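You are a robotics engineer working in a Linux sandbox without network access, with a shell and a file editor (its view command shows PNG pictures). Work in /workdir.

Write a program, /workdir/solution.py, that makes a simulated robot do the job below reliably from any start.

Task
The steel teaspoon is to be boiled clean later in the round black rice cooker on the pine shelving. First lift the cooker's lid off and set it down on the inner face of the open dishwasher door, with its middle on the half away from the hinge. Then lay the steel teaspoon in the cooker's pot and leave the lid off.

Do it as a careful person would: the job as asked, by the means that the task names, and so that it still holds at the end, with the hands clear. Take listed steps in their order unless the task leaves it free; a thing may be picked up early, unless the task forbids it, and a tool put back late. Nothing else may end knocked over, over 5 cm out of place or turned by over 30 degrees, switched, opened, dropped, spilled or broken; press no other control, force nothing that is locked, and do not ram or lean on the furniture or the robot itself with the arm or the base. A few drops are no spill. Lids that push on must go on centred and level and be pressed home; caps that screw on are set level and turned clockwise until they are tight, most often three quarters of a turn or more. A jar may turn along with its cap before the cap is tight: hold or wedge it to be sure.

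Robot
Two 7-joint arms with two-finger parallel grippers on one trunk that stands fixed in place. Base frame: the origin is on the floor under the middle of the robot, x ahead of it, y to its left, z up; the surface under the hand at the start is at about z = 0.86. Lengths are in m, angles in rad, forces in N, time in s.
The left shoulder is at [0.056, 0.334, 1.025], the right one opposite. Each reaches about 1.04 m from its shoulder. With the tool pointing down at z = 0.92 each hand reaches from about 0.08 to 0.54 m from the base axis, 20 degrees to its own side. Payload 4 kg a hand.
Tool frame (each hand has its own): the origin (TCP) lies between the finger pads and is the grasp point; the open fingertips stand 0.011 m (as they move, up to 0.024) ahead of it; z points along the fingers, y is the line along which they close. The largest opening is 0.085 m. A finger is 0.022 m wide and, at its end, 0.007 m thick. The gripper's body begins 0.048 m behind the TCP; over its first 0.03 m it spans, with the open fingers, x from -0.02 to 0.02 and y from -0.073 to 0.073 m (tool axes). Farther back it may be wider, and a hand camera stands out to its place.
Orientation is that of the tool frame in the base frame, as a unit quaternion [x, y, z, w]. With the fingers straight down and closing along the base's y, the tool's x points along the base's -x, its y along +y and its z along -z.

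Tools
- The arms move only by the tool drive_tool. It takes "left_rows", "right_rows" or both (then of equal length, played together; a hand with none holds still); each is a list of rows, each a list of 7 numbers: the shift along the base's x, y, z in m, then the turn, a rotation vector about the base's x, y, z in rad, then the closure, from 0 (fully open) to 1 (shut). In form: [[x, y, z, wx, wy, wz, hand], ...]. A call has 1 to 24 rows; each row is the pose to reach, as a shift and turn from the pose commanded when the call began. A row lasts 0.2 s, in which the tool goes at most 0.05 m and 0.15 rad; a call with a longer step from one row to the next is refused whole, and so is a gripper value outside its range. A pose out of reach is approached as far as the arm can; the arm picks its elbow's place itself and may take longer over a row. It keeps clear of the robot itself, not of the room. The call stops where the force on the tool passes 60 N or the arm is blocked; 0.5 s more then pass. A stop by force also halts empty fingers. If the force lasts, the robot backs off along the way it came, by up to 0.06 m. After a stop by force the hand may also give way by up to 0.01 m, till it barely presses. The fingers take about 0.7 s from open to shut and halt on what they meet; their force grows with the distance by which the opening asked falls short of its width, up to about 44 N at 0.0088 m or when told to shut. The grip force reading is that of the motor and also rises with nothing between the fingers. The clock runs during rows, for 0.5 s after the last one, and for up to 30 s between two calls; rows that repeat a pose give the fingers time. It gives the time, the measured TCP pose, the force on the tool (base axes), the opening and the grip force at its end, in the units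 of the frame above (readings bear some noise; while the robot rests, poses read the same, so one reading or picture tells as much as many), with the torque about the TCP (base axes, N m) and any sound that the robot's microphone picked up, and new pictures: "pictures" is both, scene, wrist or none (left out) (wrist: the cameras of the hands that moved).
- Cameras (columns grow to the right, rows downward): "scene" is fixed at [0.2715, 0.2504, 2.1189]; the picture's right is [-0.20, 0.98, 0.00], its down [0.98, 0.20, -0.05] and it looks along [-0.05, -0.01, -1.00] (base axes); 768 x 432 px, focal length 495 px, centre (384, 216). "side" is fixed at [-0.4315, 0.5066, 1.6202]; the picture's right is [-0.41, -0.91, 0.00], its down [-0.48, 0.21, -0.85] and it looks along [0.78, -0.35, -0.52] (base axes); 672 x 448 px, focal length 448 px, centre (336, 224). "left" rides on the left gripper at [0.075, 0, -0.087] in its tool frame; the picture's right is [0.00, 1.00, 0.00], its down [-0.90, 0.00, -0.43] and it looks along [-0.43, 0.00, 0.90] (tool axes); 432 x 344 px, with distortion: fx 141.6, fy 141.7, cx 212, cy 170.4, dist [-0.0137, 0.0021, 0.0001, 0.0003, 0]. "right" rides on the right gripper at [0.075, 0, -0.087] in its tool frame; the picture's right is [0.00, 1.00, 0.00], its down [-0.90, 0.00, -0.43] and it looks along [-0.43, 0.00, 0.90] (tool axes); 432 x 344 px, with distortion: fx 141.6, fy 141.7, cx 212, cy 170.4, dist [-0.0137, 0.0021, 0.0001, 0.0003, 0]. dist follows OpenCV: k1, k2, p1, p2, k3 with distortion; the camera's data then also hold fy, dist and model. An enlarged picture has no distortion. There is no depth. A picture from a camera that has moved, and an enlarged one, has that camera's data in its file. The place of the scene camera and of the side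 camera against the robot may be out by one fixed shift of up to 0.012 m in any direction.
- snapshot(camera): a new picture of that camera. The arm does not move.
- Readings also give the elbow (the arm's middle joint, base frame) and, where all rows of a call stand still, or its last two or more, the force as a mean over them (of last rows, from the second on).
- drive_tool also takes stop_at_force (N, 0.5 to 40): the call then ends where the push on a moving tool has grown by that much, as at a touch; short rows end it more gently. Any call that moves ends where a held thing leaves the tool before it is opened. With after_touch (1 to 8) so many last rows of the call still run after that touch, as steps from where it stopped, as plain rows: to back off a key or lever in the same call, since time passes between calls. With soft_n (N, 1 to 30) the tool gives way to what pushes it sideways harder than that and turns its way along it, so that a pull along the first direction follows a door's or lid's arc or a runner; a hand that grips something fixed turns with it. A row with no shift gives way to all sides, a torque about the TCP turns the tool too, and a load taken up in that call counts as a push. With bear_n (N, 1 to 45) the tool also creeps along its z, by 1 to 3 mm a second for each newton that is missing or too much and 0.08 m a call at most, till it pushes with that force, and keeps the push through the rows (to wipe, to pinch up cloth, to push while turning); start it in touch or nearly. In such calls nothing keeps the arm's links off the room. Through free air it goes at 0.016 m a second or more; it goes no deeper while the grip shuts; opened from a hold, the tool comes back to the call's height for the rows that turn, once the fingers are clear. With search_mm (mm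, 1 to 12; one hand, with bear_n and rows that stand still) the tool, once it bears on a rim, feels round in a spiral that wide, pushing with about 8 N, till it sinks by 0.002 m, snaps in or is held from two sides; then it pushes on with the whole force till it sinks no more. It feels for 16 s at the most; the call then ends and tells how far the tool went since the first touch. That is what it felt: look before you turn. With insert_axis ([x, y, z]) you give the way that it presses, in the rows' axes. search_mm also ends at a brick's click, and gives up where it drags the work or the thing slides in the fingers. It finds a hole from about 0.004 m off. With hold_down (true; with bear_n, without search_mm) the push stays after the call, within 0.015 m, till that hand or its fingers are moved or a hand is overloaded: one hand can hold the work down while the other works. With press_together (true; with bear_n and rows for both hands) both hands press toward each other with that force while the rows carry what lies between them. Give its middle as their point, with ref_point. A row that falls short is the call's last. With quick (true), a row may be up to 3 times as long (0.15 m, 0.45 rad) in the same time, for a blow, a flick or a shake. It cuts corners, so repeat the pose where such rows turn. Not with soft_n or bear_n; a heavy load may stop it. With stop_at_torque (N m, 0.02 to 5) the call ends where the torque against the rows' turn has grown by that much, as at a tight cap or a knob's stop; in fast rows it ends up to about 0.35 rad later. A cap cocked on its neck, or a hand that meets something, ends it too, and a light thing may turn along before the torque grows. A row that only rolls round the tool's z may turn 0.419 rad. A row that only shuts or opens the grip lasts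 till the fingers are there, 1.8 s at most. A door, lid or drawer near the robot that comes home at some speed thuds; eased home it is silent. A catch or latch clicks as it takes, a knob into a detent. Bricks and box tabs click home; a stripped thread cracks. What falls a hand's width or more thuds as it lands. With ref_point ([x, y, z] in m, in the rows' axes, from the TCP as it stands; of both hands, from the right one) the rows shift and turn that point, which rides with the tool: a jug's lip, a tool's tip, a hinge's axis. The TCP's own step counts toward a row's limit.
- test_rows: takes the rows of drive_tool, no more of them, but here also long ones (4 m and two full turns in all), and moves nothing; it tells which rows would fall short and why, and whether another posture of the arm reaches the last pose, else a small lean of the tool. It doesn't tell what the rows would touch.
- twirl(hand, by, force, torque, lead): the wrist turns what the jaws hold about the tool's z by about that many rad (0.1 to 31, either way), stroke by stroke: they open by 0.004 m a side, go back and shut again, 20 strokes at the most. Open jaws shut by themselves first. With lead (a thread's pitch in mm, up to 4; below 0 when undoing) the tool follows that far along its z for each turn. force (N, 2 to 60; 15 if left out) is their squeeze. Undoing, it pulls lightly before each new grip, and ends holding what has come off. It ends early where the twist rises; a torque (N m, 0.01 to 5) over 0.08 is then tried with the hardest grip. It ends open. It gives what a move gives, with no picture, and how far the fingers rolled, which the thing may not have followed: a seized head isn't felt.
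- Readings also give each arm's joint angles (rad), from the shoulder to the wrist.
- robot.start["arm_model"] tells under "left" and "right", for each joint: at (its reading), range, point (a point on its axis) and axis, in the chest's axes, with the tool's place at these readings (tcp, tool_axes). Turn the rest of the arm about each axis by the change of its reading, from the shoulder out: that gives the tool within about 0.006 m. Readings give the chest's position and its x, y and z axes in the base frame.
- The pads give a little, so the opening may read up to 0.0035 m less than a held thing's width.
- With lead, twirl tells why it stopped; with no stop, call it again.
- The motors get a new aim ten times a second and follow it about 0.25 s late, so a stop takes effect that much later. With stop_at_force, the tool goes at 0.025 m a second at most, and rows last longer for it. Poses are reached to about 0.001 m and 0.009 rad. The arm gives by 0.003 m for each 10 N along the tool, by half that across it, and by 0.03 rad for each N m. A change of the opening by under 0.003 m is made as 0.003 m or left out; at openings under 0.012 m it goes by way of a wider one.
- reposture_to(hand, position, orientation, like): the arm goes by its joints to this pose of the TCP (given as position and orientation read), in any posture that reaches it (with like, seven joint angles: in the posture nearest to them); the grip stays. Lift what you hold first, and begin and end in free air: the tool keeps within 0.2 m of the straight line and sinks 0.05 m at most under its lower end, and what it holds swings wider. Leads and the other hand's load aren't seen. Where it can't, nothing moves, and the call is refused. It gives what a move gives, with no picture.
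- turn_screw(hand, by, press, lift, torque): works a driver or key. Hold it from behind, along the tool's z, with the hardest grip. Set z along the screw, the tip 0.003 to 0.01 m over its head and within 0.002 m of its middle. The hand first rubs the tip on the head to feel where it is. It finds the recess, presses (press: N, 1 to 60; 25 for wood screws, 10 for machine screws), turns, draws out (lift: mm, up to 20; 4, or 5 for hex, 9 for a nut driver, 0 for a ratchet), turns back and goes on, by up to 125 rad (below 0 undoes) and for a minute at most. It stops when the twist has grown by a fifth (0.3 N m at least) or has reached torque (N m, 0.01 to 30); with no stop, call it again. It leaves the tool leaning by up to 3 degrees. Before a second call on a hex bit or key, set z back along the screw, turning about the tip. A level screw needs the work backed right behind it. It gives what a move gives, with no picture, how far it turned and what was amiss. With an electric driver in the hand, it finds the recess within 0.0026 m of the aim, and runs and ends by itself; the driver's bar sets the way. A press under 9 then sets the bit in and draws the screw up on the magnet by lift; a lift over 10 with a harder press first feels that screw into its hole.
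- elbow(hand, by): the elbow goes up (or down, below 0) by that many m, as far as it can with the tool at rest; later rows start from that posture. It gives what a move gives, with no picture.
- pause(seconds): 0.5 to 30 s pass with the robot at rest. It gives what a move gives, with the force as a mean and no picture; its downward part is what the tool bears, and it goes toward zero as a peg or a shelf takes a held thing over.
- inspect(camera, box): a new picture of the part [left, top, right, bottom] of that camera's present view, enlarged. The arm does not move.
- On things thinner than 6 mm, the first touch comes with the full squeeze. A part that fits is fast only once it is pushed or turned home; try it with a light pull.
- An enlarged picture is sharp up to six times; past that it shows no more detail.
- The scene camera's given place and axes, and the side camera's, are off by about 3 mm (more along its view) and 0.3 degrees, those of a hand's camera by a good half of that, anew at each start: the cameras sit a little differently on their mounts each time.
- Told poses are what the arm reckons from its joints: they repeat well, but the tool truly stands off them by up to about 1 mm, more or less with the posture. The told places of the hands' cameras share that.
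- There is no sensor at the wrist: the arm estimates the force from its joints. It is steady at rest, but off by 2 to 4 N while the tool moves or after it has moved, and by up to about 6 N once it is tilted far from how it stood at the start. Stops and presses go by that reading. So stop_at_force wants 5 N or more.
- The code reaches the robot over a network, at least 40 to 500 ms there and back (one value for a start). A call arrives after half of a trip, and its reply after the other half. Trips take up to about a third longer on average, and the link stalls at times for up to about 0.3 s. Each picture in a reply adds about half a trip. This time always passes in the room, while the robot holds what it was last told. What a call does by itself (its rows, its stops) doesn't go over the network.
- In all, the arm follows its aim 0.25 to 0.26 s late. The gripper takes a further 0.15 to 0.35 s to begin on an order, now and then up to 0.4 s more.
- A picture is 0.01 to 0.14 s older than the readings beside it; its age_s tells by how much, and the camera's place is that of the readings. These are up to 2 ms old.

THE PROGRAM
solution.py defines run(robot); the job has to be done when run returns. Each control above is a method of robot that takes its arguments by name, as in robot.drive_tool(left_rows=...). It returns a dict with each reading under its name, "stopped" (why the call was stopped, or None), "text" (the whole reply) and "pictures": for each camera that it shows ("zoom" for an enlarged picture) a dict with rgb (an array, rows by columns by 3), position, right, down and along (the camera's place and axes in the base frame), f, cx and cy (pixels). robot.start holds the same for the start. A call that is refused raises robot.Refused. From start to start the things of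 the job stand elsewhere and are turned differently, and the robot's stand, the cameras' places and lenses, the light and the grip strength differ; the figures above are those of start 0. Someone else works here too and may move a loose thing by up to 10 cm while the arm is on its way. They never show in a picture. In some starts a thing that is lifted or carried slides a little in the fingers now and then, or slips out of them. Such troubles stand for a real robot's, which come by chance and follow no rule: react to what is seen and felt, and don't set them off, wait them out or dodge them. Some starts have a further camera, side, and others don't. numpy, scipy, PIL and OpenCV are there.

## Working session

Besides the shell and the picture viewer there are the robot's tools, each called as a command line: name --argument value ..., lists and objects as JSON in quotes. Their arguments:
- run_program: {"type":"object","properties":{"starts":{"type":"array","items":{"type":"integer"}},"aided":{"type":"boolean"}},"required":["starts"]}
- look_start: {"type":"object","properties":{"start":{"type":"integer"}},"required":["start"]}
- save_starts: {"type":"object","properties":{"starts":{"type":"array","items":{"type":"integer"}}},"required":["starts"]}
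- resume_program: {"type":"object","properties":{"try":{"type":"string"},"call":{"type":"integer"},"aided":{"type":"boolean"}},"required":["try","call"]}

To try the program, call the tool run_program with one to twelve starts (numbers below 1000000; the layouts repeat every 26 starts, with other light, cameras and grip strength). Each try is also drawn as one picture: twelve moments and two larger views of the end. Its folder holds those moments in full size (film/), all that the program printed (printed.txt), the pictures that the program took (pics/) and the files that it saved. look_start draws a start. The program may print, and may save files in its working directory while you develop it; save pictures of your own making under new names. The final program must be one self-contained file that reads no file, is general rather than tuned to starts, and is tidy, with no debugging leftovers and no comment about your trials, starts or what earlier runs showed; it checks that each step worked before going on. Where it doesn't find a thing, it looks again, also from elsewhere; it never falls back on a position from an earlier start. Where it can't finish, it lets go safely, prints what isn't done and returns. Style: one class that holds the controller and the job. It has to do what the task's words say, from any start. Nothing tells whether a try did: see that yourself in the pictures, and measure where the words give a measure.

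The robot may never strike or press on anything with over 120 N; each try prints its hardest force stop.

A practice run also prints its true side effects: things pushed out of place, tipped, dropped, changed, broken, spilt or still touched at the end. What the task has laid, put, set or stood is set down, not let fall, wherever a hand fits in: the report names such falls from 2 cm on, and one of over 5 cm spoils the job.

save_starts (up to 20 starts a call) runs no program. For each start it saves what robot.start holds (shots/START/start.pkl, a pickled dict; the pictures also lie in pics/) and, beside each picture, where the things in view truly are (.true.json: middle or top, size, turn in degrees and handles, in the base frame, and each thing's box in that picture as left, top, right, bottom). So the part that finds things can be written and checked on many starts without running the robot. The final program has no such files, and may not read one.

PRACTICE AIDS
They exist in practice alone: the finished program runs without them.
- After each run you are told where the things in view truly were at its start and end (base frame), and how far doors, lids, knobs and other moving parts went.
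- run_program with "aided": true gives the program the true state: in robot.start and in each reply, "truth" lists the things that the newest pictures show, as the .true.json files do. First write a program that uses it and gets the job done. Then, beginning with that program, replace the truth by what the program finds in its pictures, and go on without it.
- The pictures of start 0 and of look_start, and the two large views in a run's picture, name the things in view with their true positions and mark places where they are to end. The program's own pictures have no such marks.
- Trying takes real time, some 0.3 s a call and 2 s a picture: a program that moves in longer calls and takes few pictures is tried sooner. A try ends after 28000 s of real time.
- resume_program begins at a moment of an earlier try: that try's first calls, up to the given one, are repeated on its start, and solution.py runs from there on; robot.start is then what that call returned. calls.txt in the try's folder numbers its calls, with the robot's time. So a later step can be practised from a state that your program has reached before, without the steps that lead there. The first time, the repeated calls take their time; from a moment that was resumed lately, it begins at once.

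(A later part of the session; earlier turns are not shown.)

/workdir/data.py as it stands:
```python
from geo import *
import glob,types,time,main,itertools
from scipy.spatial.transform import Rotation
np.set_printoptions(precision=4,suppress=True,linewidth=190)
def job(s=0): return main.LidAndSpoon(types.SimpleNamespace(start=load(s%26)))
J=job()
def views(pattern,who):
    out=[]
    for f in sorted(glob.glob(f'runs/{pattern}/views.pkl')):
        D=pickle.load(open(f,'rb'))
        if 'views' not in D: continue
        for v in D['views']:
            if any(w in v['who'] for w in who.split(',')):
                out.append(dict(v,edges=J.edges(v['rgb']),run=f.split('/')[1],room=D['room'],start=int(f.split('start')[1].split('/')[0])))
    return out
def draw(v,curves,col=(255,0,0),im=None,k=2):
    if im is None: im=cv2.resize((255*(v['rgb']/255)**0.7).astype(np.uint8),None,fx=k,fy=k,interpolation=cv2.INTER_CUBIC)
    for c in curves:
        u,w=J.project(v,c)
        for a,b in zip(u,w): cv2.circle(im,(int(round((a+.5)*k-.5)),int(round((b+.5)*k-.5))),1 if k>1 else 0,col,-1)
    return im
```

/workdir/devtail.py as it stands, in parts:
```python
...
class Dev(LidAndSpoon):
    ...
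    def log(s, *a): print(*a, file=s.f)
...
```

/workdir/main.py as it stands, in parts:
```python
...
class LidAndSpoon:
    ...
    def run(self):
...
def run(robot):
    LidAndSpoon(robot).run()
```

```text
truly, at the end (base frame, m): rice cooker lid middle [0.227, -0.04, 1.041], turned -148.0 degrees; open dishwasher door top [0.205, -0.049, 1.008], turned 0.0 degrees; teaspoon middle [0.62, 0.322, 0.922], turned 178.0 degrees; cooker top [0.62, 0.32, 0.915], turned -83.0 degrees; towel roll middle [0.566, -0.27, 1.051]; rice cooker heat dial middle [0.511, 0.308, 0.912], turned to 210.0 degrees (shut 210.0, open 0.0); vinegar mister button middle [0.653, -0.38, 0.981], slid to -0.0 (shut 0.0, open 0.004); vinegar mister cap middle [0.653, -0.38, 0.978], turned -70.0 degrees; wooden scrubbing brush middle [0.49, -0.52, 0.907], turned 0.0 degrees; dishwasher door middle [0.281, -0.049, 0.987], turned to 89.0 degrees (shut 0.0, open 89.0); sump cover middle [0.535, -0.077, 0.987], turned 0.0 degrees; water mister button middle [0.684, -0.429, 0.981], slid to -0.0 (shut 0.0, open 0.004); water mister cap middle [0.684, -0.429, 0.978], turned -70.0 degrees; sugar jar middle [0.517, 0.312, 1.511], turned -90.0 degrees; rice cooker middle [0.62, 0.32, 0.922], turned -83.0 degrees; vinegar mister middle [0.653, -0.38, 0.915], turned -70.0 degrees
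truly, parts that move: vinegar mister button slides from 0 (shut) to 4 (open) mm: -0 at the start, -0 to -0 on the way, -0 at the end; dishwasher door turns from 0 (shut) to 89 (open) degrees: 89 at the start, 89 to 89 on the way, 89 at the end; tub light button slides from 0 (shut) to 2 (open) mm: -0 at the start, -0 to -0 on the way, -0 at the end; water tank slides from 0 (shut) to 200 (open) mm: 0 at the start, 0 to 0 on the way, 0 at the end; rice cooker heat dial turns from 210 (shut) to 0 (open) degrees: 210 at the start, 210 to 210 on the way, 210 at the end; turmeric jar lid turns from 0 (shut) to 150 (open) degrees: -0 at the start, -0 to -0 on the way, -0 at the end; chickpea jar lid turns from 0 (shut) to 150 (open) degrees: -0 at the start, -0 to -0 on the way, -0 at the end; beans jar lid turns from 0 (shut) to 150 (open) degrees: -0 at the start, -0 to -0 on the way, -0 at the end
Done: the lid is on the dishwasher door and the teaspoon is in the pot.

start 6: the program ran to its end; ended at 113 s after 63 calls; force stops 0; side effects: none; picture: runs/009_start6/film.png
truly, at the start (base frame, m): rice cooker lid middle [0.628, 0.381, 1.01], turned -118.0 degrees; open dishwasher door top [0.205, -0.049, 1.008], turned 0.0 degrees; teaspoon middle [0.245, 0.706, 1.085], turned 112.0 degrees; towel roll middle [0.566, -0.27, 1.051]; vinegar mister button middle [0.653, -0.38, 0.981], slid to -0.0 (shut 0.0, open 0.004); vinegar mister cap middle [0.653, -0.38, 0.978], turned -70.0 degrees; wooden scrubbing brush middle [0.49, -0.52, 0.907], turned 0.0 degrees; sugar jar middle [0.517, 0.312, 1.511], turned -90.0 degrees; dishwasher door middle [0.281, -0.05, 0.987], turned to 89.0 degrees (shut 0.0, open 89.0); sump cover middle [0.535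, -0.077, 0.987], turned 0.0 degrees; rice jar middle [0.506, 0.442, 1.509], turned -90.0 degrees; water mister cap middle [0.684, -0.429, 0.978], turned -70.0 degrees; vinegar mister middle [0.653, -0.38, 0.915], turned -70.0 degrees; potted plant middle [0.024, 0.609, 1.185], turned 0.0 degrees; rice jar clip middle [0.45, 0.442, 1.582], turned to -0.0 degrees (shut 0.0, open 80.0); sugar jar clip middle [0.452, 0.312, 1.585], turned to -0.0 degrees (shut 0.0, open 80.0)
truly, at the end (base frame, m): rice cooker lid middle [0.229, -0.041, 1.041], turned 167.0 degrees; open dishwasher door top [0.205, -0.049, 1.008], turned 0.0 degrees; teaspoon middle [0.627, 0.38, 0.922], turned 24.0 degrees; cooker top [0.628, 0.381, 0.915], turned -118.0 degrees; towel roll middle [0.566, -0.27, 1.051]; rice cooker heat dial middle [0.531, 0.432, 0.912], turned to 210.0 degrees (shut 210.0, open 0.0); vinegar mister button middle [0.653, -0.38, 0.981], slid to -0.0 (shut 0.0, open 0.004); vinegar mister cap middle [0.653, -0.38, 0.978], turned -70.0 degrees; wooden scrubbing brush middle [0.49, -0.52, 0.907], turned 0.0 degrees; dishwasher door middle [0.281, -0.049, 0.987], turned to 89.0 degrees (shut 0.0, open 89.0); sump cover middle [0.535, -0.077, 0.987], turned 0.0 degrees; water mister cap middle [0.684, -0.429, 0.978], turned -70.0 degrees; sugar jar middle [0.517, 0.312, 1.511], turned -90.0 degrees; vinegar mister middle [0.653, -0.38, 0.915], turned -70.0 degrees; lid middle [0.48, -0.172, 0.812], turned 0.0 degrees; rice cooker middle [0.628, 0.381, 0.922], turned -118.0 degrees
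truly, parts that move: vinegar mister button slides from 0 (shut) to 4 (open) mm: -0 at the start, -0 to -0 on the way, -0 at the end; dishwasher door turns from 0 (shut) to 89 (open) degrees: 89 at the start, 89 to 89 on the way, 89 at the end; rice jar clip turns from 0 (shut) to 80 (open) degrees: -0 at the start, -0 to -0 on the way, -0 at the end; sugar jar clip turns from 0 (shut) to 80 (open) degrees: -0 at the start, -0 to -0 on the way, -0 at the end; tub light button slides from 0 (shut) to 2 (open) mm: -0 at the start, -0 to -0 on the way, -0 at the end; rice cooker heat dial turns from 210 (shut) to 0 (open) degrees: 210 at the start, 210 to 210 on the way, 210 at the end; turmeric jar lid turns from 0 (shut) to 150 (open) degrees: -0 at the start, -0 to -0 on the way, -0 at the end; herbs jar lid turns from 0 (shut) to 150 (open) degrees: -0 at the start, -0 to -0 on the way, -0 at the end
Done: the lid is on the dishwasher door and the teaspoon is in the pot.

start 7: the program ran to its end; ended at 92 s after 44 calls; force stops 0; side effects: teaspoon on the floor; teaspoon was dropped, not set down; picture: runs/009_start7/film.png
truly, at the start (base frame, m): rice cooker lid middle [0.613, 0.452, 1.01], turned 50.0 degrees; open dishwasher door top [0.205, 0.001, 1.008], turned 0.0 degrees; teaspoon middle [0.341, 0.645, 1.085], turned 150.0 degrees; towel roll middle [0.566, -0.22, 1.051]; wooden scrubbing brush middle [0.49, -0.47, 0.907], turned 0.0 degrees; vinegar mister cap middle [0.653, -0.33, 0.978], turned -70.0 degrees; sugar jar middle [0.517, 0.362, 1.511], turned -90.0 degrees; water mister cap middle [0.684, -0.379, 0.978], turned -70.0 degrees; vinegar mister middle [0.653, -0.33, 0.915], turned -70.0 degrees; rice jar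 middle [0.506, 0.492, 1.509], turned -90.0 degrees; sump cover middle [0.535, -0.027, 0.987], turned 0.0 degrees; dishwasher door middle [0.281, 0.0, 0.987], turned to 89.0 degrees (shut 0.0, open 89.0); water mister middle [0.684, -0.379, 0.915], turned -70.0 degrees; lentils jar middle [0.533, 0.202, 1.526], turned -88.0 degrees; potted plant middle [0.024, 0.659, 1.185], turned 0.0 degrees; lid middle [0.48, -0.122, 0.812], turned 0.0 degrees
truly, at the end (base frame, m): rice cooker lid middle [0.227, 0.01, 1.041], turned -18.0 degrees; open dishwasher door top [0.205, 0.001, 1.008], turned 0.0 degrees; teaspoon middle [0.319, 0.487, 0.007], turned 138.0 degrees; cooker top [0.613, 0.452, 0.915], turned 50.0 degrees; potted plant middle [0.024, 0.659, 1.185], turned 0.0 degrees; towel roll middle [0.566, -0.22, 1.051]; wooden scrubbing brush middle [0.49, -0.47, 0.907], turned 0.0 degrees; vinegar mister button middle [0.653, -0.33, 0.981], slid to -0.0 (shut 0.0, open 0.004); vinegar mister cap middle [0.653, -0.33, 0.978], turned -70.0 degrees; water mister cap middle [0.684, -0.379, 0.978], turned -70.0 degrees; vinegar mister middle [0.653, -0.33, 0.915], turned -70.0 degrees; sump cover middle [0.535, -0.027, 0.987], turned 0.0 degrees; dishwasher door middle [0.281, 0.001, 0.987], turned to 89.0 degrees (shut 0.0, open 89.0); water mister middle [0.684, -0.379, 0.915], turned -70.0 degrees; lid middle [0.48, -0.122, 0.812], turned 0.0 degrees; soap mister middle [0.7, -0.322, 0.915], turned -70.0 degrees
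truly, parts that move: dishwasher door turns from 0 (shut) to 89 (open) degrees: 89 at the start, 89 to 89 on the way, 89 at the end; tub light button slides from 0 (shut) to 2 (open) mm: -0 at the start, -0 to -0 on the way, -0 at the end; turmeric jar lid turns from 0 (shut) to 150 (open) degrees: -0 at the start, -0 to -0 on the way, -0 at the end; rice cooker heat dial turns from 210 (shut) to 0 (open) degrees: 210 at the start, 210 to 210 on the way, 210 at the end; water tank slides from 0 (shut) to 200 (open) mm: 0 at the start, 0 to 0 on the way, 0 at the end; turmeric jar clip turns from 0 (shut) to 80 (open) degrees: -0 at the start, -0 to -0 on the way, -0 at the end; vinegar mister button slides from 0 (shut) to 4 (open) mm: -0 at the start, -0 to -0 on the way, -0 at the end
Not done: the teaspoon is not in the pot, because the hand has no room to reach the teaspoon.

start 14: the program ran to its end; ended at 108 s after 53 calls; force stops 0; side effects: none; picture: runs/009_start14/film.png
truly, at the start (base frame, m): rice cooker lid middle [0.621, 0.39, 1.01], turned 77.0 degrees; open dishwasher door top [0.205, -0.049, 1.008], turned 0.0 degrees; teaspoon middle [0.232, 0.61, 1.085], turned -107.0 degrees; towel roll middle [0.566, -0.27, 1.051]; vinegar mister button middle [0.653, -0.38, 0.981], slid to -0.0 (shut 0.0, open 0.004); vinegar mister cap middle [0.653, -0.38, 0.978], turned -70.0 degrees; wooden scrubbing brush middle [0.49, -0.52, 0.907], turned 0.0 degrees; dishwasher door middle [0.281, -0.05, 0.987], turned to 89.0 degrees (shut 0.0, open 89.0); sugar jar middle [0.517, 0.312, 1.511], turned -90.0 degrees; sump cover middle [0.535, -0.077, 0.987], turned 0.0 degrees; rice jar middle [0.506, 0.442, 1.509], turned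 -90.0 degrees; water mister cap middle [0.684, -0.429, 0.978], turned -70.0 degrees; vinegar mister middle [0.653, -0.38, 0.915], turned -70.0 degrees; potted plant middle [0.024, 0.609, 1.185], turned 0.0 degrees; lid middle [0.48, -0.172, 0.812], turned 0.0 degrees; tub light button middle [0.479, -0.034, 1.336], slid to -0.0 (shut 0.0, open 0.002)
truly, at the end (base frame, m): rice cooker lid middle [0.227, -0.049, 1.041], turned 6.0 degrees; open dishwasher door top [0.205, -0.049, 1.008], turned 0.0 degrees; teaspoon middle [0.62, 0.384, 0.922], turned 65.0 degrees; cooker top [0.619, 0.387, 0.915], turned 78.0 degrees; towel roll middle [0.566, -0.27, 1.051]; vinegar mister button middle [0.653, -0.38, 0.981], slid to -0.0 (shut 0.0, open 0.004); vinegar mister cap middle [0.653, -0.38, 0.978], turned -70.0 degrees; wooden scrubbing brush middle [0.49, -0.52, 0.907], turned 0.0 degrees; dishwasher door middle [0.281, -0.049, 0.987], turned to 89.0 degrees (shut 0.0, open 89.0); sump cover middle [0.535, -0.077, 0.987], turned 0.0 degrees; water mister cap middle [0.684, -0.429, 0.978], turned -70.0 degrees; sugar jar middle [0.517, 0.312, 1.511], turned -90.0 degrees; vinegar mister middle [0.653, -0.38, 0.915], turned -70.0 degrees; rice cooker middle [0.619, 0.387, 0.922], turned 78.0 degrees; lid middle [0.48, -0.172, 0.812], turned 0.0 degrees; turmeric jar lid middle [0.501, 0.263, 0.809], turned to -0.0 degrees (shut 0.0, open 150.0)
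truly, parts that move: vinegar mister button slides from 0 (shut) to 4 (open) mm: -0 at the start, -0 to -0 on the way, -0 at the end; dishwasher door turns from 0 (shut) to 89 (open) degrees: 89 at the start, 89 to 89 on the way, 89 at the end; tub light button slides from 0 (shut) to 2 (open) mm: -0 at the start, -0 to -0 on the way, -0 at the end; turmeric jar lid turns from 0 (shut) to 150 (open) degrees: -0 at the start, -0 to -0 on the way, -0 at the end; turmeric jar clip turns from 0 (shut) to 80 (open) degrees: -0 at the start, -0 to -0 on the way, -0 at the end; herbs jar lid turns from 0 (shut) to 150 (open) degrees: -0 at the start, -0 to -0 on the way, -0 at the end; water tank slides from 0 (shut) to 200 (open) mm: 0 at the start, 0 to 0 on the way, 0 at the end; chilli jar lid turns from 0 (shut) to 150 (open) degrees: -0 at the start, -0 to -0 on the way, -0 at the end
Done: the lid is on the dishwasher door and the teaspoon is in the pot.

start 15: the program ran to its end; ended at 79 s after 44 calls; force stops 0; side effects: teaspoon on the floor; teaspoon was dropped, not set down; teaspoon was let fall 113 cm into its place; picture: runs/009_start15/film.png
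truly, at the start (base frame, m): rice cooker lid middle [0.571, 0.312, 1.01], turned 35.0 degrees; open dishwasher door top [0.205, -0.049, 1.008], turned 0.0 degrees; teaspoon middle [0.277, 0.608, 1.084], turned 102.0 degrees; towel roll middle [0.566, -0.27, 1.051]; sugar jar middle [0.517, 0.312, 1.511], turned -90.0 degrees; vinegar mister button middle [0.653, -0.38, 0.981], slid to -0.0 (shut 0.0, open 0.004); vinegar mister cap middle [0.653, -0.38, 0.978], turned -70.0 degrees; wooden scrubbing brush middle [0.49, -0.52, 0.907], turned 0.0 degrees; dishwasher door middle [0.281, -0.05, 0.987], turned to 89.0 degrees (shut 0.0, open 89.0); rice jar middle [0.506, 0.442, 1.509], turned -90.0 degrees; sump cover middle [0.535, -0.077, 0.987], turned 0.0 degrees; water mister cap middle [0.684, -0.429, 0.978], turned -70.0 degrees; vinegar mister middle [0.653, -0.38, 0.915], turned -70.0 degrees; lid middle [0.48, -0.172, 0.812], turned 0.0 degrees; rice jar clip middle [0.45, 0.442, 1.582], turned to -0.0 degrees (shut 0.0, open 80.0); water tank middle [0.527, -0.049, 0.905], slid to 0.0 (shut 0.0, open 0.2)
truly, at the end (base frame, m): rice cooker lid middle [0.226, -0.043, 1.041], turned -28.0 degrees; open dishwasher door top [0.205, -0.049, 1.008], turned 0.0 degrees; teaspoon middle [0.114, 0.498, 0.008], turned 81.0 degrees; cooker top [0.571, 0.313, 0.915], turned 35.0 degrees; towel roll middle [0.566, -0.27, 1.051]; vinegar mister button middle [0.653, -0.38, 0.981], slid to -0.0 (shut 0.0, open 0.004); vinegar mister cap middle [0.653, -0.38, 0.978], turned -70.0 degrees; wooden scrubbing brush middle [0.49, -0.52, 0.907], turned 0.0 degrees; rice cooker middle [0.571, 0.313, 0.922], turned 35.0 degrees; dishwasher door middle [0.281, -0.049,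 0.987], turned to 89.0 degrees (shut 0.0, open 89.0); sump cover middle [0.535, -0.077, 0.987], turned 0.0 degrees; water mister cap middle [0.684, -0.429, 0.978], turned -70.0 degrees; sugar jar middle [0.517, 0.312, 1.511], turned -90.0 degrees; vinegar mister middle [0.653, -0.38, 0.915], turned -70.0 degrees; lid middle [0.48, -0.172, 0.812], turned 0.0 degrees; turmeric jar lid middle [0.501, 0.263, 0.809], turned to -0.0 degrees (shut 0.0, open 150.0)
truly, parts that move: vinegar mister button slides from 0 (shut) to 4 (open) mm: -0 at the start, -0 to -0 on the way, -0 at the end; dishwasher door turns from 0 (shut) to 89 (open) degrees: 89 at the start, 89 to 89 on the way, 89 at the end; rice jar clip turns from 0 (shut) to 80 (open) degrees: -0 at the start, -0 to -0 on the way, -0 at the end; water tank slides from 0 (shut) to 200 (open) mm: 0 at the start, 0 to 0 on the way, 0 at the end; turmeric jar lid turns from 0 (shut) to 150 (open) degrees: -0 at the start, -0 to -0 on the way, -0 at the end; rice cooker heat dial turns from 210 (shut) to 0 (open) degrees: 210 at the start, 210 to 210 on the way, 210 at the end; herbs jar lid turns from 0 (shut) to 150 (open) degrees: -0 at the start, -0 to -0 on the way, -0 at the end; turmeric jar clip turns from 0 (shut) to 80 (open) degrees: -0 at the start, -0 to -0 on the way, -0 at the end
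Done: the lid is on the dishwasher door and the teaspoon is in the pot.

start 18: the program ran to its end; ended at 181 s after 92 calls; force stops 0; side effects: none; picture: runs/009_start18/film.png
truly, at the start (base frame, m): rice cooker lid middle [0.606, 0.429, 1.01], turned -12.0 degrees; open dishwasher door top [0.205, -0.049, 1.008], turned 0.0 degrees; teaspoon middle [0.316, 0.712, 1.085], turned 131.0 degrees; towel roll middle [0.566, -0.27, 1.051]; vinegar mister button middle [0.653, -0.38, 0.981], slid to -0.0 (shut 0.0, open 0.004); vinegar mister cap middle [0.653, -0.38, 0.978], turned -70.0 degrees; wooden scrubbing brush middle [0.49, -0.52, 0.907], turned 0.0 degrees; sugar jar middle [0.517, 0.312, 1.511], turned -90.0 degrees; dishwasher door middle [0.281, -0.05, 0.987], turned to 89.0 degrees (shut 0.0, open 89.0); sump cover middle [0.535, -0.077, 0.987], turned 0.0 degrees; rice jar middle [0.506, 0.442, 1.509], turned -90.0 degrees; water mister button middle [0.684, -0.429, 0.981], slid to -0.0 (shut 0.0, open 0.004); water mister cap middle [0.684, -0.429, 0.978], turned -70.0 degrees; vinegar mister middle [0.653, -0.38, 0.915], turned -70.0 degrees; sugar jar clip middle [0.452, 0.312, 1.585], turned to -0.0 degrees (shut 0.0, open 80.0); tub light button middle [0.479, -0.034, 1.336], slid to -0.0 (shut 0.0, open 0.002)
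truly, at the end (base frame, m): rice cooker lid middle [0.226, -0.042, 1.041], turned -81.0 degrees; open dishwasher door top [0.205, -0.049, 1.008], turned 0.0 degrees; teaspoon middle [0.328, 0.726, 1.085], turned 152.0 degrees; cooker top [0.606, 0.429, 0.915], turned -12.0 degrees; towel roll middle [0.566, -0.27, 1.051]; potted plant middle [0.024, 0.609, 1.185], turned 0.0 degrees; vinegar mister button middle [0.653, -0.38, 0.981], slid to -0.0 (shut 0.0, open 0.004); vinegar mister cap middle [0.653, -0.38, 0.978], turned -70.0 degrees; wooden scrubbing brush middle [0.49, -0.52, 0.907], turned 0.0 degrees; dishwasher door middle [0.281, -0.049, 0.987], turned to 89.0 degrees (shut 0.0, open 89.0); sump cover middle [0.535, -0.077, 0.987], turned 0.0 degrees; water mister cap middle [0.684, -0.429, 0.978], turned -70.0 degrees; vinegar mister middle [0.653, -0.38, 0.915], turned -70.0 degrees; tub light button middle [0.479, -0.034, 1.336], slid to -0.0 (shut 0.0, open 0.002); water tank middle [0.527, -0.049, 0.905], slid to 0.0 (shut 0.0, open 0.2); water mister middle [0.684, -0.429, 0.915], turned -70.0 degrees
truly, parts that move: vinegar mister button slides from 0 (shut) to 4 (open) mm: -0 at the start, -0 to -0 on the way, -0 at the end; dishwasher door turns from 0 (shut) to 89 (open) degrees: 89 at the start, 89 to 89 on the way, 89 at the end; water mister button slides from 0 (shut) to 4 (open) mm: -0 at the start, -0 to -0 on the way, -0 at the end; sugar jar clip turns from 0 (shut) to 80 (open) degrees: -0 at the start, -0 to -0 on the way, -0 at the end; tub light button slides from 0 (shut) to 2 (open) mm: -0 at the start, -0 to -0 on the way, -0 at the end; rice cooker heat dial turns from 210 (shut) to 0 (open) degrees: 210 at the start,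 210 to 210 on the way, 210 at the end; turmeric jar lid turns from 0 (shut) to 150 (open) degrees: -0 at the start, -0 to -0 on the way, -0 at the end; water tank slides from 0 (shut) to 200 (open) mm: 0 at the start, 0 to 0 on the way, 0 at the end
Done: the lid is on the dishwasher door and the teaspoon is in the pot.

start 19: the program ran to its end; ended at 88 s after 50 calls; force stops 0; side effects: none; picture: runs/009_start19/film.png
truly, at the start (base frame, m): rice cooker lid middle [0.653, 0.337, 1.01], turned 39.0 degrees; open dishwasher door top [0.255, 0.001, 1.008], turned 0.0 degrees; teaspoon middle [0.341, 0.65, 1.085], turned 42.0 degrees; towel roll middle [0.616, -0.22, 1.051]; wooden scrubbing brush middle [0.54, -0.47, 0.907], turned 0.0 degrees; sugar jar middle [0.567, 0.362, 1.511], turned -90.0 degrees; vinegar mister cap middle [0.703, -0.33, 0.978], turned -70.0 degrees; dishwasher door middle [0.331, 0.0, 0.987], turned to 89.0 degrees (shut 0.0, open 89.0); rice jar middle [0.556, 0.492, 1.509], turned -90.0 degrees; lentils jar middle [0.583, 0.202, 1.526], turned -88.0 degrees; sugar jar clip middle [0.502, 0.362, 1.585], turned to -0.0 degrees (shut 0.0, open 80.0); sump cover middle [0.585, -0.027, 0.987], turned 0.0 degrees; vinegar mister middle [0.703, -0.33, 0.915], turned -70.0 degrees; potted plant middle [0.074, 0.659, 1.185], turned 0.0 degrees; lid middle [0.53, -0.122, 0.812], turned 0.0 degrees; rice jar clip middle [0.5, 0.492, 1.582], turned to -0.0 degrees (shut 0.0, open 80.0)
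truly, at the end (base frame, m): rice cooker lid middle [0.276, 0.01, 1.041], turned -17.0 degrees; open dishwasher door top [0.255, 0.001, 1.008], turned 0.0 degrees; teaspoon middle [0.65, 0.337, 0.922], turned 3.0 degrees; cooker top [0.653, 0.337, 0.915], turned 39.0 degrees; towel roll middle [0.616, -0.22, 1.051]; wooden scrubbing brush middle [0.54, -0.47, 0.907], turned 0.0 degrees; rice cooker middle [0.653, 0.337, 0.922], turned 39.0 degrees; sugar jar middle [0.567, 0.362, 1.511], turned -90.0 degrees; vinegar mister cap middle [0.703, -0.33, 0.978], turned -70.0 degrees; dishwasher door middle [0.331, 0.001, 0.987], turned to 89.0 degrees (shut 0.0, open 89.0); turmeric jar lid middle [0.551, 0.313, 0.809], turned to -0.0 degrees (shut 0.0, open 150.0); dishwasher filter middle [0.585, 0.091, 0.98], turned 0.0 degrees; rice jar middle [0.556, 0.492, 1.509], turned -90.0 degrees; sump cover middle [0.585, -0.027, 0.987], turned 0.0 degrees; vinegar mister middle [0.703, -0.33, 0.915], turned -70.0 degrees; rice cooker cord middle [0.709, 0.517, 0.931]
truly, parts that move: dishwasher door turns from 0 (shut) to 89 (open) degrees: 89 at the start, 89 to 89 on the way, 89 at the end; sugar jar clip turns from 0 (shut) to 80 (open) degrees: -0 at the start, -0 to -0 on the way, -0 at the end; rice jar clip turns from 0 (shut) to 80 (open) degrees: -0 at the start, -0 to -0 on the way, -0 at the end; tub light button slides from 0 (shut) to 2 (open) mm: -0 at the start, -0 to -0 on the way, -0 at the end; buckwheat jar clip turns from 0 (shut) to 80 (open) degrees: -0 at the start, -0 to -0 on the way, -0 at the end; turmeric jar lid turns from 0 (shut) to 150 (open) degrees: -0 at the start, -0 to -0 on the way, -0 at the end; herbs jar lid turns from 0 (shut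) to 150 (open) degrees: -0 at the start, -0 to -0 on the way, -0 at the end; rice cooker heat dial turns from 210 (shut) to 0 (open) degrees: 210 at the start, 210 to 210 on the way, 210 at the end
Done: the lid is on the dishwasher door and the teaspoon is in the pot.

start 21: the program ran to its end; ended at 111 s after 58 calls; force stops 0; side effects: none; picture: runs/009_start21/film.png
truly, at the start (base frame, m): rice cooker lid middle [0.559, 0.422, 1.01], turned -8.0 degrees; open dishwasher door top [0.205, -0.049, 1.008], turned 0.0 degrees; teaspoon middle [0.335, 0.702, 1.085], turned 146.0 degrees; towel roll middle [0.566, -0.27, 1.051]; vinegar mister button middle [0.653, -0.38, 0.981], slid to -0.0 (shut 0.0, open 0.004); vinegar mister cap middle [0.653, -0.38, 0.978], turned -70.0 degrees; wooden scrubbing brush middle [0.49, -0.52, 0.907], turned 0.0 degrees; dishwasher door middle [0.281, -0.05, 0.987], turned to 89.0 degrees (shut 0.0, open 89.0); sugar jar middle [0.517, 0.312, 1.511], turned -90.0 degrees; sump cover middle [0.535, -0.077, 0.987], turned 0.0 degrees; rice jar middle [0.506, 0.442, 1.509], turned -90.0 degrees; water mister cap middle [0.684, -0.429, 0.978], turned -70.0 degrees; vinegar mister middle [0.653, -0.38, 0.915], turned -70.0 degrees; potted plant middle [0.024, 0.609, 1.185], turned 0.0 degrees; tub light button middle [0.479, -0.034, 1.336], slid to -0.0 (shut 0.0, open 0.002); water tank middle [0.527, -0.049, 0.905], slid to 0.0 (shut 0.0, open 0.2)
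truly, at the end (base frame, m): rice cooker lid middle [0.228, -0.042, 1.041], turned -83.0 degrees; open dishwasher door top [0.205, -0.049, 1.008], turned 0.0 degrees; teaspoon middle [0.556, 0.418, 0.922], turned 10.0 degrees; cooker top [0.559, 0.422, 0.915], turned -8.0 degrees; towel roll middle [0.566, -0.27, 1.051]; rice cooker heat dial middle [0.544, 0.313, 0.912], turned to 210.0 degrees (shut 210.0, open 0.0); vinegar mister button middle [0.653, -0.38, 0.981], slid to -0.0 (shut 0.0, open 0.004); vinegar mister cap middle [0.653, -0.38, 0.978], turned -70.0 degrees; wooden scrubbing brush middle [0.49, -0.52, 0.907], turned 0.0 degrees; rice cooker middle [0.559, 0.422, 0.922], turned -8.0 degrees; dishwasher door middle [0.281, -0.049, 0.987], turned to 89.0 degrees (shut 0.0, open 89.0); sump cover middle [0.535, -0.077, 0.987], turned 0.0 degrees; water mister button middle [0.684, -0.429, 0.981], slid to -0.0 (shut 0.0, open 0.004); water mister cap middle [0.684, -0.429, 0.978], turned -70.0 degrees; sugar jar middle [0.517, 0.312, 1.511], turned -90.0 degrees; vinegar mister middle [0.653, -0.38, 0.915], turned -70.0 degrees
truly, parts that move: vinegar mister button slides from 0 (shut) to 4 (open) mm: -0 at the start, -0 to -0 on the way, -0 at the end; dishwasher door turns from 0 (shut) to 89 (open) degrees: 89 at the start, 89 to 89 on the way, 89 at the end; tub light button slides from 0 (shut) to 2 (open) mm: -0 at the start, -0 to -0 on the way, -0 at the end; water tank slides from 0 (shut) to 200 (open) mm: 0 at the start, 0 to 0 on the way, 0 at the end; rice cooker heat dial turns from 210 (shut) to 0 (open) degrees: 210 at the start, 210 to 210 on the way, 210 at the end; turmeric jar lid turns from 0 (shut) to 150 (open) degrees: -0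 at the start, -0 to -0 on the way, -0 at the end; turmeric jar clip turns from 0 (shut) to 80 (open) degrees: -0 at the start, -0 to -0 on the way, -0 at the end; herbs jar lid turns from 0 (shut) to 150 (open) degrees: -0 at the start, -0 to -0 on the way, -0 at the end
Done: the lid is on the dishwasher door and the teaspoon is in the pot.

start 23: the program ran to its end; ended at 114 s after 59 calls; force stops 0; side effects: none; picture: runs/009_start23/film.png
truly, at the start (base frame, m): rice cooker lid middle [0.629, 0.413, 1.01], turned 134.0 degrees; open dishwasher door top [0.205, 0.001, 1.008], turned 0.0 degrees; teaspoon middle [0.346, 0.742, 1.085], turned 111.0 degrees; towel roll middle [0.566, -0.22, 1.051]; wooden scrubbing brush middle [0.49, -0.47, 0.907], turned 0.0 degrees; sugar jar middle [0.517, 0.362, 1.511], turned -90.0 degrees; vinegar mister button middle [0.653, -0.33, 0.981], slid to -0.0 (shut 0.0, open 0.004); vinegar mister cap middle [0.653, -0.33, 0.978], turned -70.0 degrees; lentils jar middle [0.533, 0.202, 1.526], turned -88.0 degrees; water mister button middle [0.684, -0.379, 0.981], slid to -0.0 (shut 0.0, open 0.004); water mister cap middle [0.684, -0.379, 0.978], turned -70.0 degrees; rice jar middle [0.506, 0.492, 1.509], turned -90.0 degrees; soap mister button middle [0.7, -0.322, 0.981], slid to -0.0 (shut 0.0, open 0.004); soap mister cap middle [0.7, -0.322, 0.978], turned -70.0 degrees; vinegar mister middle [0.653, -0.33, 0.915], turned -70.0 degrees; sugar jar clip middle [0.452, 0.362, 1.585], turned to -0.0 degrees (shut 0.0, open 80.0)
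truly, at the end (base frame, m): rice cooker lid middle [0.229, 0.009, 1.041], turned 64.0 degrees; open dishwasher door top [0.205, 0.001, 1.008], turned 0.0 degrees; teaspoon middle [0.627, 0.419, 0.926], turned -23.0 degrees; cooker top [0.629, 0.413, 0.915], turned 134.0 degrees; towel roll middle [0.566, -0.22, 1.051]; wooden scrubbing brush middle [0.49, -0.47, 0.907], turned 0.0 degrees; vinegar mister button middle [0.653, -0.33, 0.981], slid to -0.0 (shut 0.0, open 0.004); vinegar mister cap middle [0.653, -0.33, 0.978], turned -70.0 degrees; water mister button middle [0.684, -0.379, 0.981], slid to -0.0 (shut 0.0, open 0.004); water mister cap middle [0.684, -0.379, 0.978], turned -70.0 degrees; sugar jar middle [0.517, 0.362, 1.511], turned -90.0 degrees; soap mister button middle [0.7, -0.322, 0.981], slid to -0.0 (shut 0.0, open 0.004); soap mister cap middle [0.7, -0.322, 0.978], turned -70.0 degrees; vinegar mister middle [0.653, -0.33, 0.915], turned -70.0 degrees; rice cooker middle [0.629, 0.413, 0.922], turned 134.0 degrees; sump cover middle [0.535, -0.027, 0.987], turned 0.0 degrees
truly, parts that move: vinegar mister button slides from 0 (shut) to 4 (open) mm: -0 at the start, -0 to -0 on the way, -0 at the end; water mister button slides from 0 (shut) to 4 (open) mm: -0 at the start, -0 to -0 on the way, -0 at the end; soap mister button slides from 0 (shut) to 4 (open) mm: -0 at the start, -0 to -0 on the way, -0 at the end; sugar jar clip turns from 0 (shut) to 80 (open) degrees: -0 at the start, -0 to -0 on the way, -0 at the end; dishwasher door turns from 0 (shut) to 89 (open) degrees: 89 at the start, 89 to 89 on the way, 89 at the end; tub light button slides from 0 (shut) to 2 (open) mm: -0 at the start, -0 to -0 on the way, -0 at the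 end; herbs jar lid turns from 0 (shut) to 150 (open) degrees: -0 at the start, -0 to -0 on the way, -0 at the end; water tank slides from 0 (shut) to 200 (open) mm: 0 at the start, 0 to 0 on the way, 0 at the end
Done: the lid is on the dishwasher door and the teaspoon is in the pot.
```

```bash
cd /workdir && cat > lg.sh <<'E'
#!/bin/bash
# lg.sh from-pattern run...
p=$1; shift
for r in "$@"; do echo == $r; sed -n "/$p/,\$p" runs/$r/log.txt | sed 's/q \[[^]]*\]//; s/<[a-z_]*//; s/array//g; s/  */ /g' | grep -v '^[0-9]* go [^a-z]*F[^a-z]*gap[^a-z]*$' | cut -c1-200; done
E
chmod +x lg.sh; ./lg.sh find_spoon 009_start7 009_start15; ./lg.sh find_spoon 009_start18 | head -32
```

```text
== 009_start7
 see 8 find_spoon 0.56 [0.341 0.644 1.078] [ 0. 0. 150.]
 plan (([0.334, 0.645, 1.105]), ([ -4., -15., -29.]), 'clear', 0.023)
 see 9 spoon_from_close 0.34 [0.341 0.646 1.078] [ 0. 0. 151.1]
32 touch_down 71.8 [0.334 0.648 1.105] F [-0.5, 1.7, 3.1] gap 0.0281 stopped in row 8 TOUCH
 see 10 spoon_from_close 0.45 [0.34 0.645 1.078] [ 0. 0. 150.]
35 set_gap 75.6 [0.335 0.648 1.107] F [-0.3, 1.2, 0.8] gap 0.0065 
 TRUE teaspoon [0.341, 0.646, 1.085] 152.0 1 [1.078, 1.093]
36 carry_spoon 77.3 [0.335 0.647 1.137] F [0.6, 1.2, -3.0] gap 0.0065 
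 TRUE teaspoon [0.341, 0.646, 1.115] 152.0 1 [1.108, 1.123]
 TRUE teaspoon [0.341, 0.646, 1.115] 152.0 1 [1.107, 1.122]
38 carry_spoon 79.7 [0.272 0.583 1.18 ] F [-0.2, 2.7, 0.2] gap 0.0 stopped in row 4 (left hand): the held thing left the tool heard: thud, thud
 TRUE teaspoon [0.358, 0.539, 0.125] -31.0 64 [0.058, 0.191]
 TRUE teaspoon [0.319, 0.487, 0.007] 138.0 18 [-0.004, 0.019]
 see 12 find_spoon 0.16 [0.227 0.819 1.078] [ 0. 0. 173.4]
 see 13 find_spoon 0.21 [0.342 0.823 1.078] [0. 0. 9.5]
 see 14 find_spoon 0.31 [0.142 0.731 1.078] [ 0. 0. 175.7]
 plan None
== 009_start15
 see 8 find_spoon 0.39 [0.278 0.609 1.078] [ 0. 0. 103.1]
 plan (([0.279, 0.601, 1.104]), ([ 19., 5., 103.]), 'clear', 0.038)
 see 9 spoon_from_close 0.57 [0.276 0.608 1.078] [ 0. 0. 101.6]
31 touch_down 60.9 [0.278 0.599 1.104] F [-0.6, 0.6, 2.3] gap 0.028 stopped in row 8 TOUCH
 see 10 spoon_from_close 0.52 [0.276 0.608 1.078] [ 0. 0. 101.6]
34 set_gap 64.0 [0.278 0.599 1.105] F [-0.9, 0.6, 1.6] gap 0.0068 
 TRUE teaspoon [0.276, 0.607, 1.084] 100.0 9 [1.074, 1.094]
35 carry_spoon 65.5 [0.278 0.6 1.135] F [0.1, -0.6, 0.1] gap 0.0068 
 TRUE teaspoon [0.277, 0.608, 1.115] 100.0 9 [1.105, 1.125]
 TRUE teaspoon [0.276, 0.608, 1.115] 100.0 9 [1.105, 1.125]
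37 carry_spoon 67.5 [0.271 0.531 1.181] F [-1.0, 1.5, 1.1] gap 0.0068 
 TRUE teaspoon [0.271, 0.535, 1.159] 100.0 14 [1.138, 1.18]
 plan (([0.564, 0.315, 0.953]), ([ 0., -14., -2.]), 'clear', 0.025)
38 carry_spoon 69.4 [0.294 0.471 1.171] F [-0.9, -1.0, 1.6] gap 0.0 stopped in row 6 (left hand): the held thing left the tool heard: thud
 TRUE teaspoon [0.167, 0.495, 0.019] 94.0 118 [0.001, 0.038]
 TRUE teaspoon [0.114, 0.498, 0.008] 81.0 176 [-0.003, 0.019]
 see 12 find_disc 0.38 [0.569 0.314 0. ] [0. 0. 0.]
 see 13 find_pot 0.23 [0.568 0.311 0. ] [0. 0. 0.]
== 009_start18
 see 8 find_spoon 0.54 [0.314 0.709 1.078] [ 0. 0. 130.2]
 plan (([0.314, 0.699, 1.109]), ([ 25., 0., 127.]), 'clear', 0.022)
 see 9 spoon_from_close 0.5 [0.315 0.711 1.078] [ 0. 0. 130.9]
32 touch_down 66.7 [0.316 0.701 1.108] F [-0.4, 1.3, 2.3] gap 0.0281 stopped in row 8 TOUCH
 see 10 spoon_from_close 0.48 [0.316 0.711 1.078] [ 0. 0. 131.1]
35 set_gap 70.8 [0.316 0.701 1.112] F [-1.1, 0.8, 6.2] gap 0.0 
 TRUE teaspoon [0.316, 0.713, 1.085] 133.0 3 [1.077, 1.093]
36 set_gap 72.4 [0.316 0.701 1.11 ] F [-1.2, 0.7, 1.2] gap 0.0281 
 TRUE teaspoon [0.319, 0.715, 1.085] 134.0 18 [1.074, 1.097]
 see 11 find_spoon 0.5 [0.317 0.712 1.078] [ 0. 0. 131.3]
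 plan (([0.318, 0.701, 1.109]), ([ 25., 1., 128.]), 'clear', 0.018)
 see 12 spoon_from_close 0.4 [0.32 0.713 1.078] [ 0. 0. 129.7]
43 touch_down 87.9 [0.32 0.703 1.108] F [-0.6, 0.2, 1.7] gap 0.0283 stopped in row 8 TOUCH
 see 13 spoon_from_close 0.46 [0.317 0.715 1.078] [ 0. 0. 131.7]
46 set_gap 91.5 [0.32 0.703 1.112] F [-0.6, -0.5, 2.8] gap 0.0 
 TRUE teaspoon [0.319, 0.715, 1.085] 136.0 8 [1.076, 1.094]
47 set_gap 93.2 [0.32 0.703 1.11 ] F [0.0, -0.7, 0.4] gap 0.0281 
 TRUE teaspoon [0.318, 0.715, 1.085] 136.0 13 [1.075, 1.096]
 see 14 find_spoon 0.38 [0.313 0.715 1.078] [ 0. 0. 136.7]
 plan (([0.313, 0.704, 1.11 ]), ([ 28., -0., 133.]), 'clear', 0.026)
 see 15 spoon_from_close 0.37 [0.318 0.715 1.078] [ 0. 0. 137.3]
54 touch_down 108.6 [0.318 0.704 1.109] F [0.0, 2.3, 0.9] gap 0.0276 stopped in row 8 TOUCH
 see 16 spoon_from_close 0.4 [0.318 0.714 1.078] [ 0. 0. 137.]
57 set_gap 112.1 [0.318 0.704 1.112] F [-0.2, 1.9, 2.4] gap 0.0 
 TRUE teaspoon [0.32, 0.717, 1.085] 136.0 15 [1.074, 1.096]
58 set_gap 113.9 [0.318 0.703 1.111] F [-0.7, 1.6, 0.1] gap 0.0281 
 TRUE teaspoon [0.325, 0.721, 1.085] 142.0 18 [1.074, 1.097]
 see 17 find_spoon 0.57 [0.323 0.719 1.078] [ 0. 0. 140.2]
 plan (([0.323, 0.709, 1.11 ]), ([ 25., -2., 138.]), 'clear', 0.019)
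 see 18 spoon_from_close 0.34 [0.324 0.719 1.078] [ 0. 0. 142.1]
65 touch_down 129.9 [0.324 0.71 1.109] F [-0.5, -0.7, 0.6] gap 0.0276 stopped in row 8 TOUCH
```

```bash
cd /workdir && tail -12 runs/009_start7/calls.txt | cut -c1-200; cat > t4.py <<'E'
from data import *
last=None
for v in views('00[89]*','carry_spoon'):
    T=v['truth']['teaspoon']
    if v['run']!=last: print('\n'+v['run'],end=' ');last=v['run']
    c=(np.array(T['centre'])-v['tcp'])@v['axes'];h=(np.array(T['handles'][0])-v['tcp'])@v['axes']
    print('|',(c*1000).round(1),(h*1000).round(0),v['gap'],end=' ')
print()
import re
for f in sorted(glob.glob('runs/00[89]*/log.txt')):
    L=open(f).read().split('\n');out=[]
    for a,b in zip(L,L[1:]):
        if ' carry_lid<' in a and 'TRUE rice cooker lid' in b:
            p=np.array(re.search(r'\[([^]]*)\]',a)[1].split(),float);c=np.array(eval(re.search(r'\[[^]]*\]',b)[0]))
            out.append(f"{((c-p)*1000).round().astype(int)} t{b.split('] ')[1].split()[1]} g{a.split('gap ')[1].split()[0]}")
    print(f.split('/')[1],*out,sep=' | ')
E
python3 t4.py; grep -l "left the tool" runs/00[89]*/log.txt; grep -h "left the tool\|heard" runs/00[89]*/log.txt | cut -c1-60,120-260
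```

```text
33 73.0 s drive_tool
34 73.3 s inspect
35 75.6 s drive_tool
36 77.3 s drive_tool
37 77.8 s inspect
38 79.7 s drive_tool
39 84.0 s drive_tool
40 84.4 s inspect
41 87.2 s drive_tool
42 87.6 s inspect
43 91.6 s drive_tool
44 92.0 s inspect

008_start0 | [ 5.1 -1.3 21.7] [24. -2. 25.] 0.0063 | [ 4.  -1.3 20.8] [23. -2. 25.] 0.0063 | [ 4.9 -0.7 21.5] [24. -1. 24.] 0.0063 
008_start1 | [ 0.2 -0.1 21.6] [19. -0. 27.] 0.0063 | [ 0.1  0.5 21.2] [19.  0. 27.] 0.0063 | [ 0.8  0.3 21. ] [19.  0. 27.] 0.0063 
008_start13 | [ 1.3 -0.4 18.7] [21.  0. 19.] 0.0065 | [ 6.6  0.4 19.3] [26.  0. 18.] 0.006 | [ 6.8  0.2 18.7] [26.  0. 20.] 0.006 
008_start24 | [ 3.  -0.3 18.8] [22. -0. 18.] 0.0065 | [ 2.5 -2.9 14.1] [21.  0. 13.] 0.003 | [ 0.9 -3.2  5.6] [20. -0.  6.] 0.0027 
009_start14 | [-0.3 -0.5 22.1] [-20.  -0.  20.] 0.0065 | [-1.1 -0.1 22.1] [-21.   1.  21.] 0.0065 | [-0.9  0.2 23. ] [-20.   1.  19.] 0.0065 
009_start15 | [ 0.8  0.2 22.2] [-18.   0.  16.] 0.0068 
009_start19 | [ 0.5 -0.9 22.9] [-19.   0.  18.] 0.0068 | [ 0.9 -0.6 22.3] [-18.   0.  18.] 0.0068 | [ 0.9 -0.1 22.7] [-18.   0.  18.] 0.0068 
009_start2 | [-1.1 -0.1 23.3] [18.  1. 27.] 0.0064 | [-0.7 -0.4 22.8] [18.  0. 26.] 0.0064 | [-0.5 -0.2 22.4] [18.  1. 27.] 0.0064 
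009_start21 | [ 0.4  0.4 22.8] [-18.   1.  18.] 0.0064 | [ 1.3  0.8 22.3] [-18.   1.  18.] 0.0064 | [ 1.1  0.2 22.4] [-17.  -0.  17.] 0.0064 
009_start23 | [-1.1  2.3 24.5] [-21.   2.  20.] 0.0064 | [-1.8  2.9 24.9] [-21.   3.  21.] 0.0064 | [-0.7  2.3 25.9] [-21.   2.  22.] 0.0064 
009_start3 | [ 0.8 -0.7 20.9] [-18.  -1.  16.] 0.0064 | [ 1.3 -0.4 20.7] [-17.  -1.  15.] 0.0064 | [ 1.3 -0.4 20.7] [-17.  -1.  16.] 0.0064 
009_start4 | [ 0.1  0.6 20.8] [16.  1. 31.] 0.0064 | [-0.6  0.3 22. ] [16.  0. 32.] 0.0059 | [-0.   0.7 23.1] [18.  1. 30.] 0.0059 
009_start5 | [ 1.3 -0.1 23. ] [19. -0. 30.] 0.0059 | [ 1.9  0.4 23. ] [20.  1. 30.] 0.0059 | [ 2.   1.1 23.5] [20.  1. 30.] 0.0059 
009_start6 | [-0.4 -2.3 24. ] [-16.   1.  13.] 0.0033 | [ 0.2 -3.2 24.7] [-14.   0.  12.] 0.0033 | [ 1.1 -3.4 22.9] [-17.   0.  16.] 0.0033 
009_start7 | [ 0.2 -0.2 23.1] [19. -0. 28.] 0.0065 
008_start0 | [  1   1 -24] t0 g0.0423 | [  1   0 -33] t1 g0.0423
008_start1 | [  0   0 -23] t0 g0.0435 | [  0   0 -24] t0 g0.0435
008_start13 | [  1   0 -24] t0 g0.0432 | [  0   0 -25] t0 g0.0424
008_start24 | [  3   0 -23] t0 g0.0433 | [  2  -1 -26] t0 g0.0426 | [  2  -3 -26] t2 g0.0426
009_start14 | [  1   0 -22] t0 g0.0428 | [  0  -1 -23] t2 g0.0428 | [  1  -2 -23] t0 g0.0428
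009_start15 | [  1  -1 -23] t0 g0.0432 | [  0   0 -24] t0 g0.0432
009_start18 | [  2  -1 -24] t0 g0.0432 | [  0   0 -37] t1 g0.0424 | [  0  -1 -37] t3 g0.0424
009_start19 | [  1   0 -23] t0 g0.0432 | [  0  -1 -23] t0 g0.0432
009_start2 | [  0   1 -24] t0 g0.0431 | [ -1   0 -24] t2 g0.0431 | [  1   0 -24] t0 g0.0431
009_start21 | [  3   1 -23] t0 g0.0428 | [  1  -2 -23] t1 g0.0428 | [  1  -2 -23] t1 g0.0428
009_start23 | [  0  -2 -26] t0 g0.0432 | [ -1   0 -25] t1 g0.0432 | [ -1   0 -25] t0 g0.0432
009_start3 | [  2   1 -24] t0 g0.0436 | [  2  -2 -23] t0 g0.0436 | [  1  -2 -24] t0 g0.0436
009_start4 | [  1   0 -24] t0 g0.0431 | [  0   0 -25] t0 g0.0428 | [  0   0 -25] t0 g0.0428
009_start5 | [  2  -1 -24] t0 g0.0431 | [  1  -2 -24] t1 g0.0431 | [  1  -2 -24] t0 g0.0431
009_start6 | [  2   0 -22] t0 g0.0437 | [  0   0 -26] t1 g0.0433 | [  0   0 -26] t0 g0.0433
009_start7 | [  1   0 -23] t0 g0.0432 | [  0   0 -25] t1 g0.0424 | [  1  -1 -30] t1 g0.0424
runs/009_start15/log.txt
runs/009_start6/log.txt
runs/009_start7/log.txt
38 carry_spoon<move_spoon 69.4 [0.294 0.471 1.171] F [-0.9, topped in row 6 (left hand): the held thing left the tool heard: thud
36 carry_spoon<move_spoon 64.8 [0.249 0.695 1.136] F [0.7, -topped in row 4 (left hand): the held thing left the tool
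38 carry_spoon<move_spoon 79.7 [0.272 0.583 1.18 ] F [-0.2, opped in row 4 (left hand): the held thing left the tool heard: thud, thud
```

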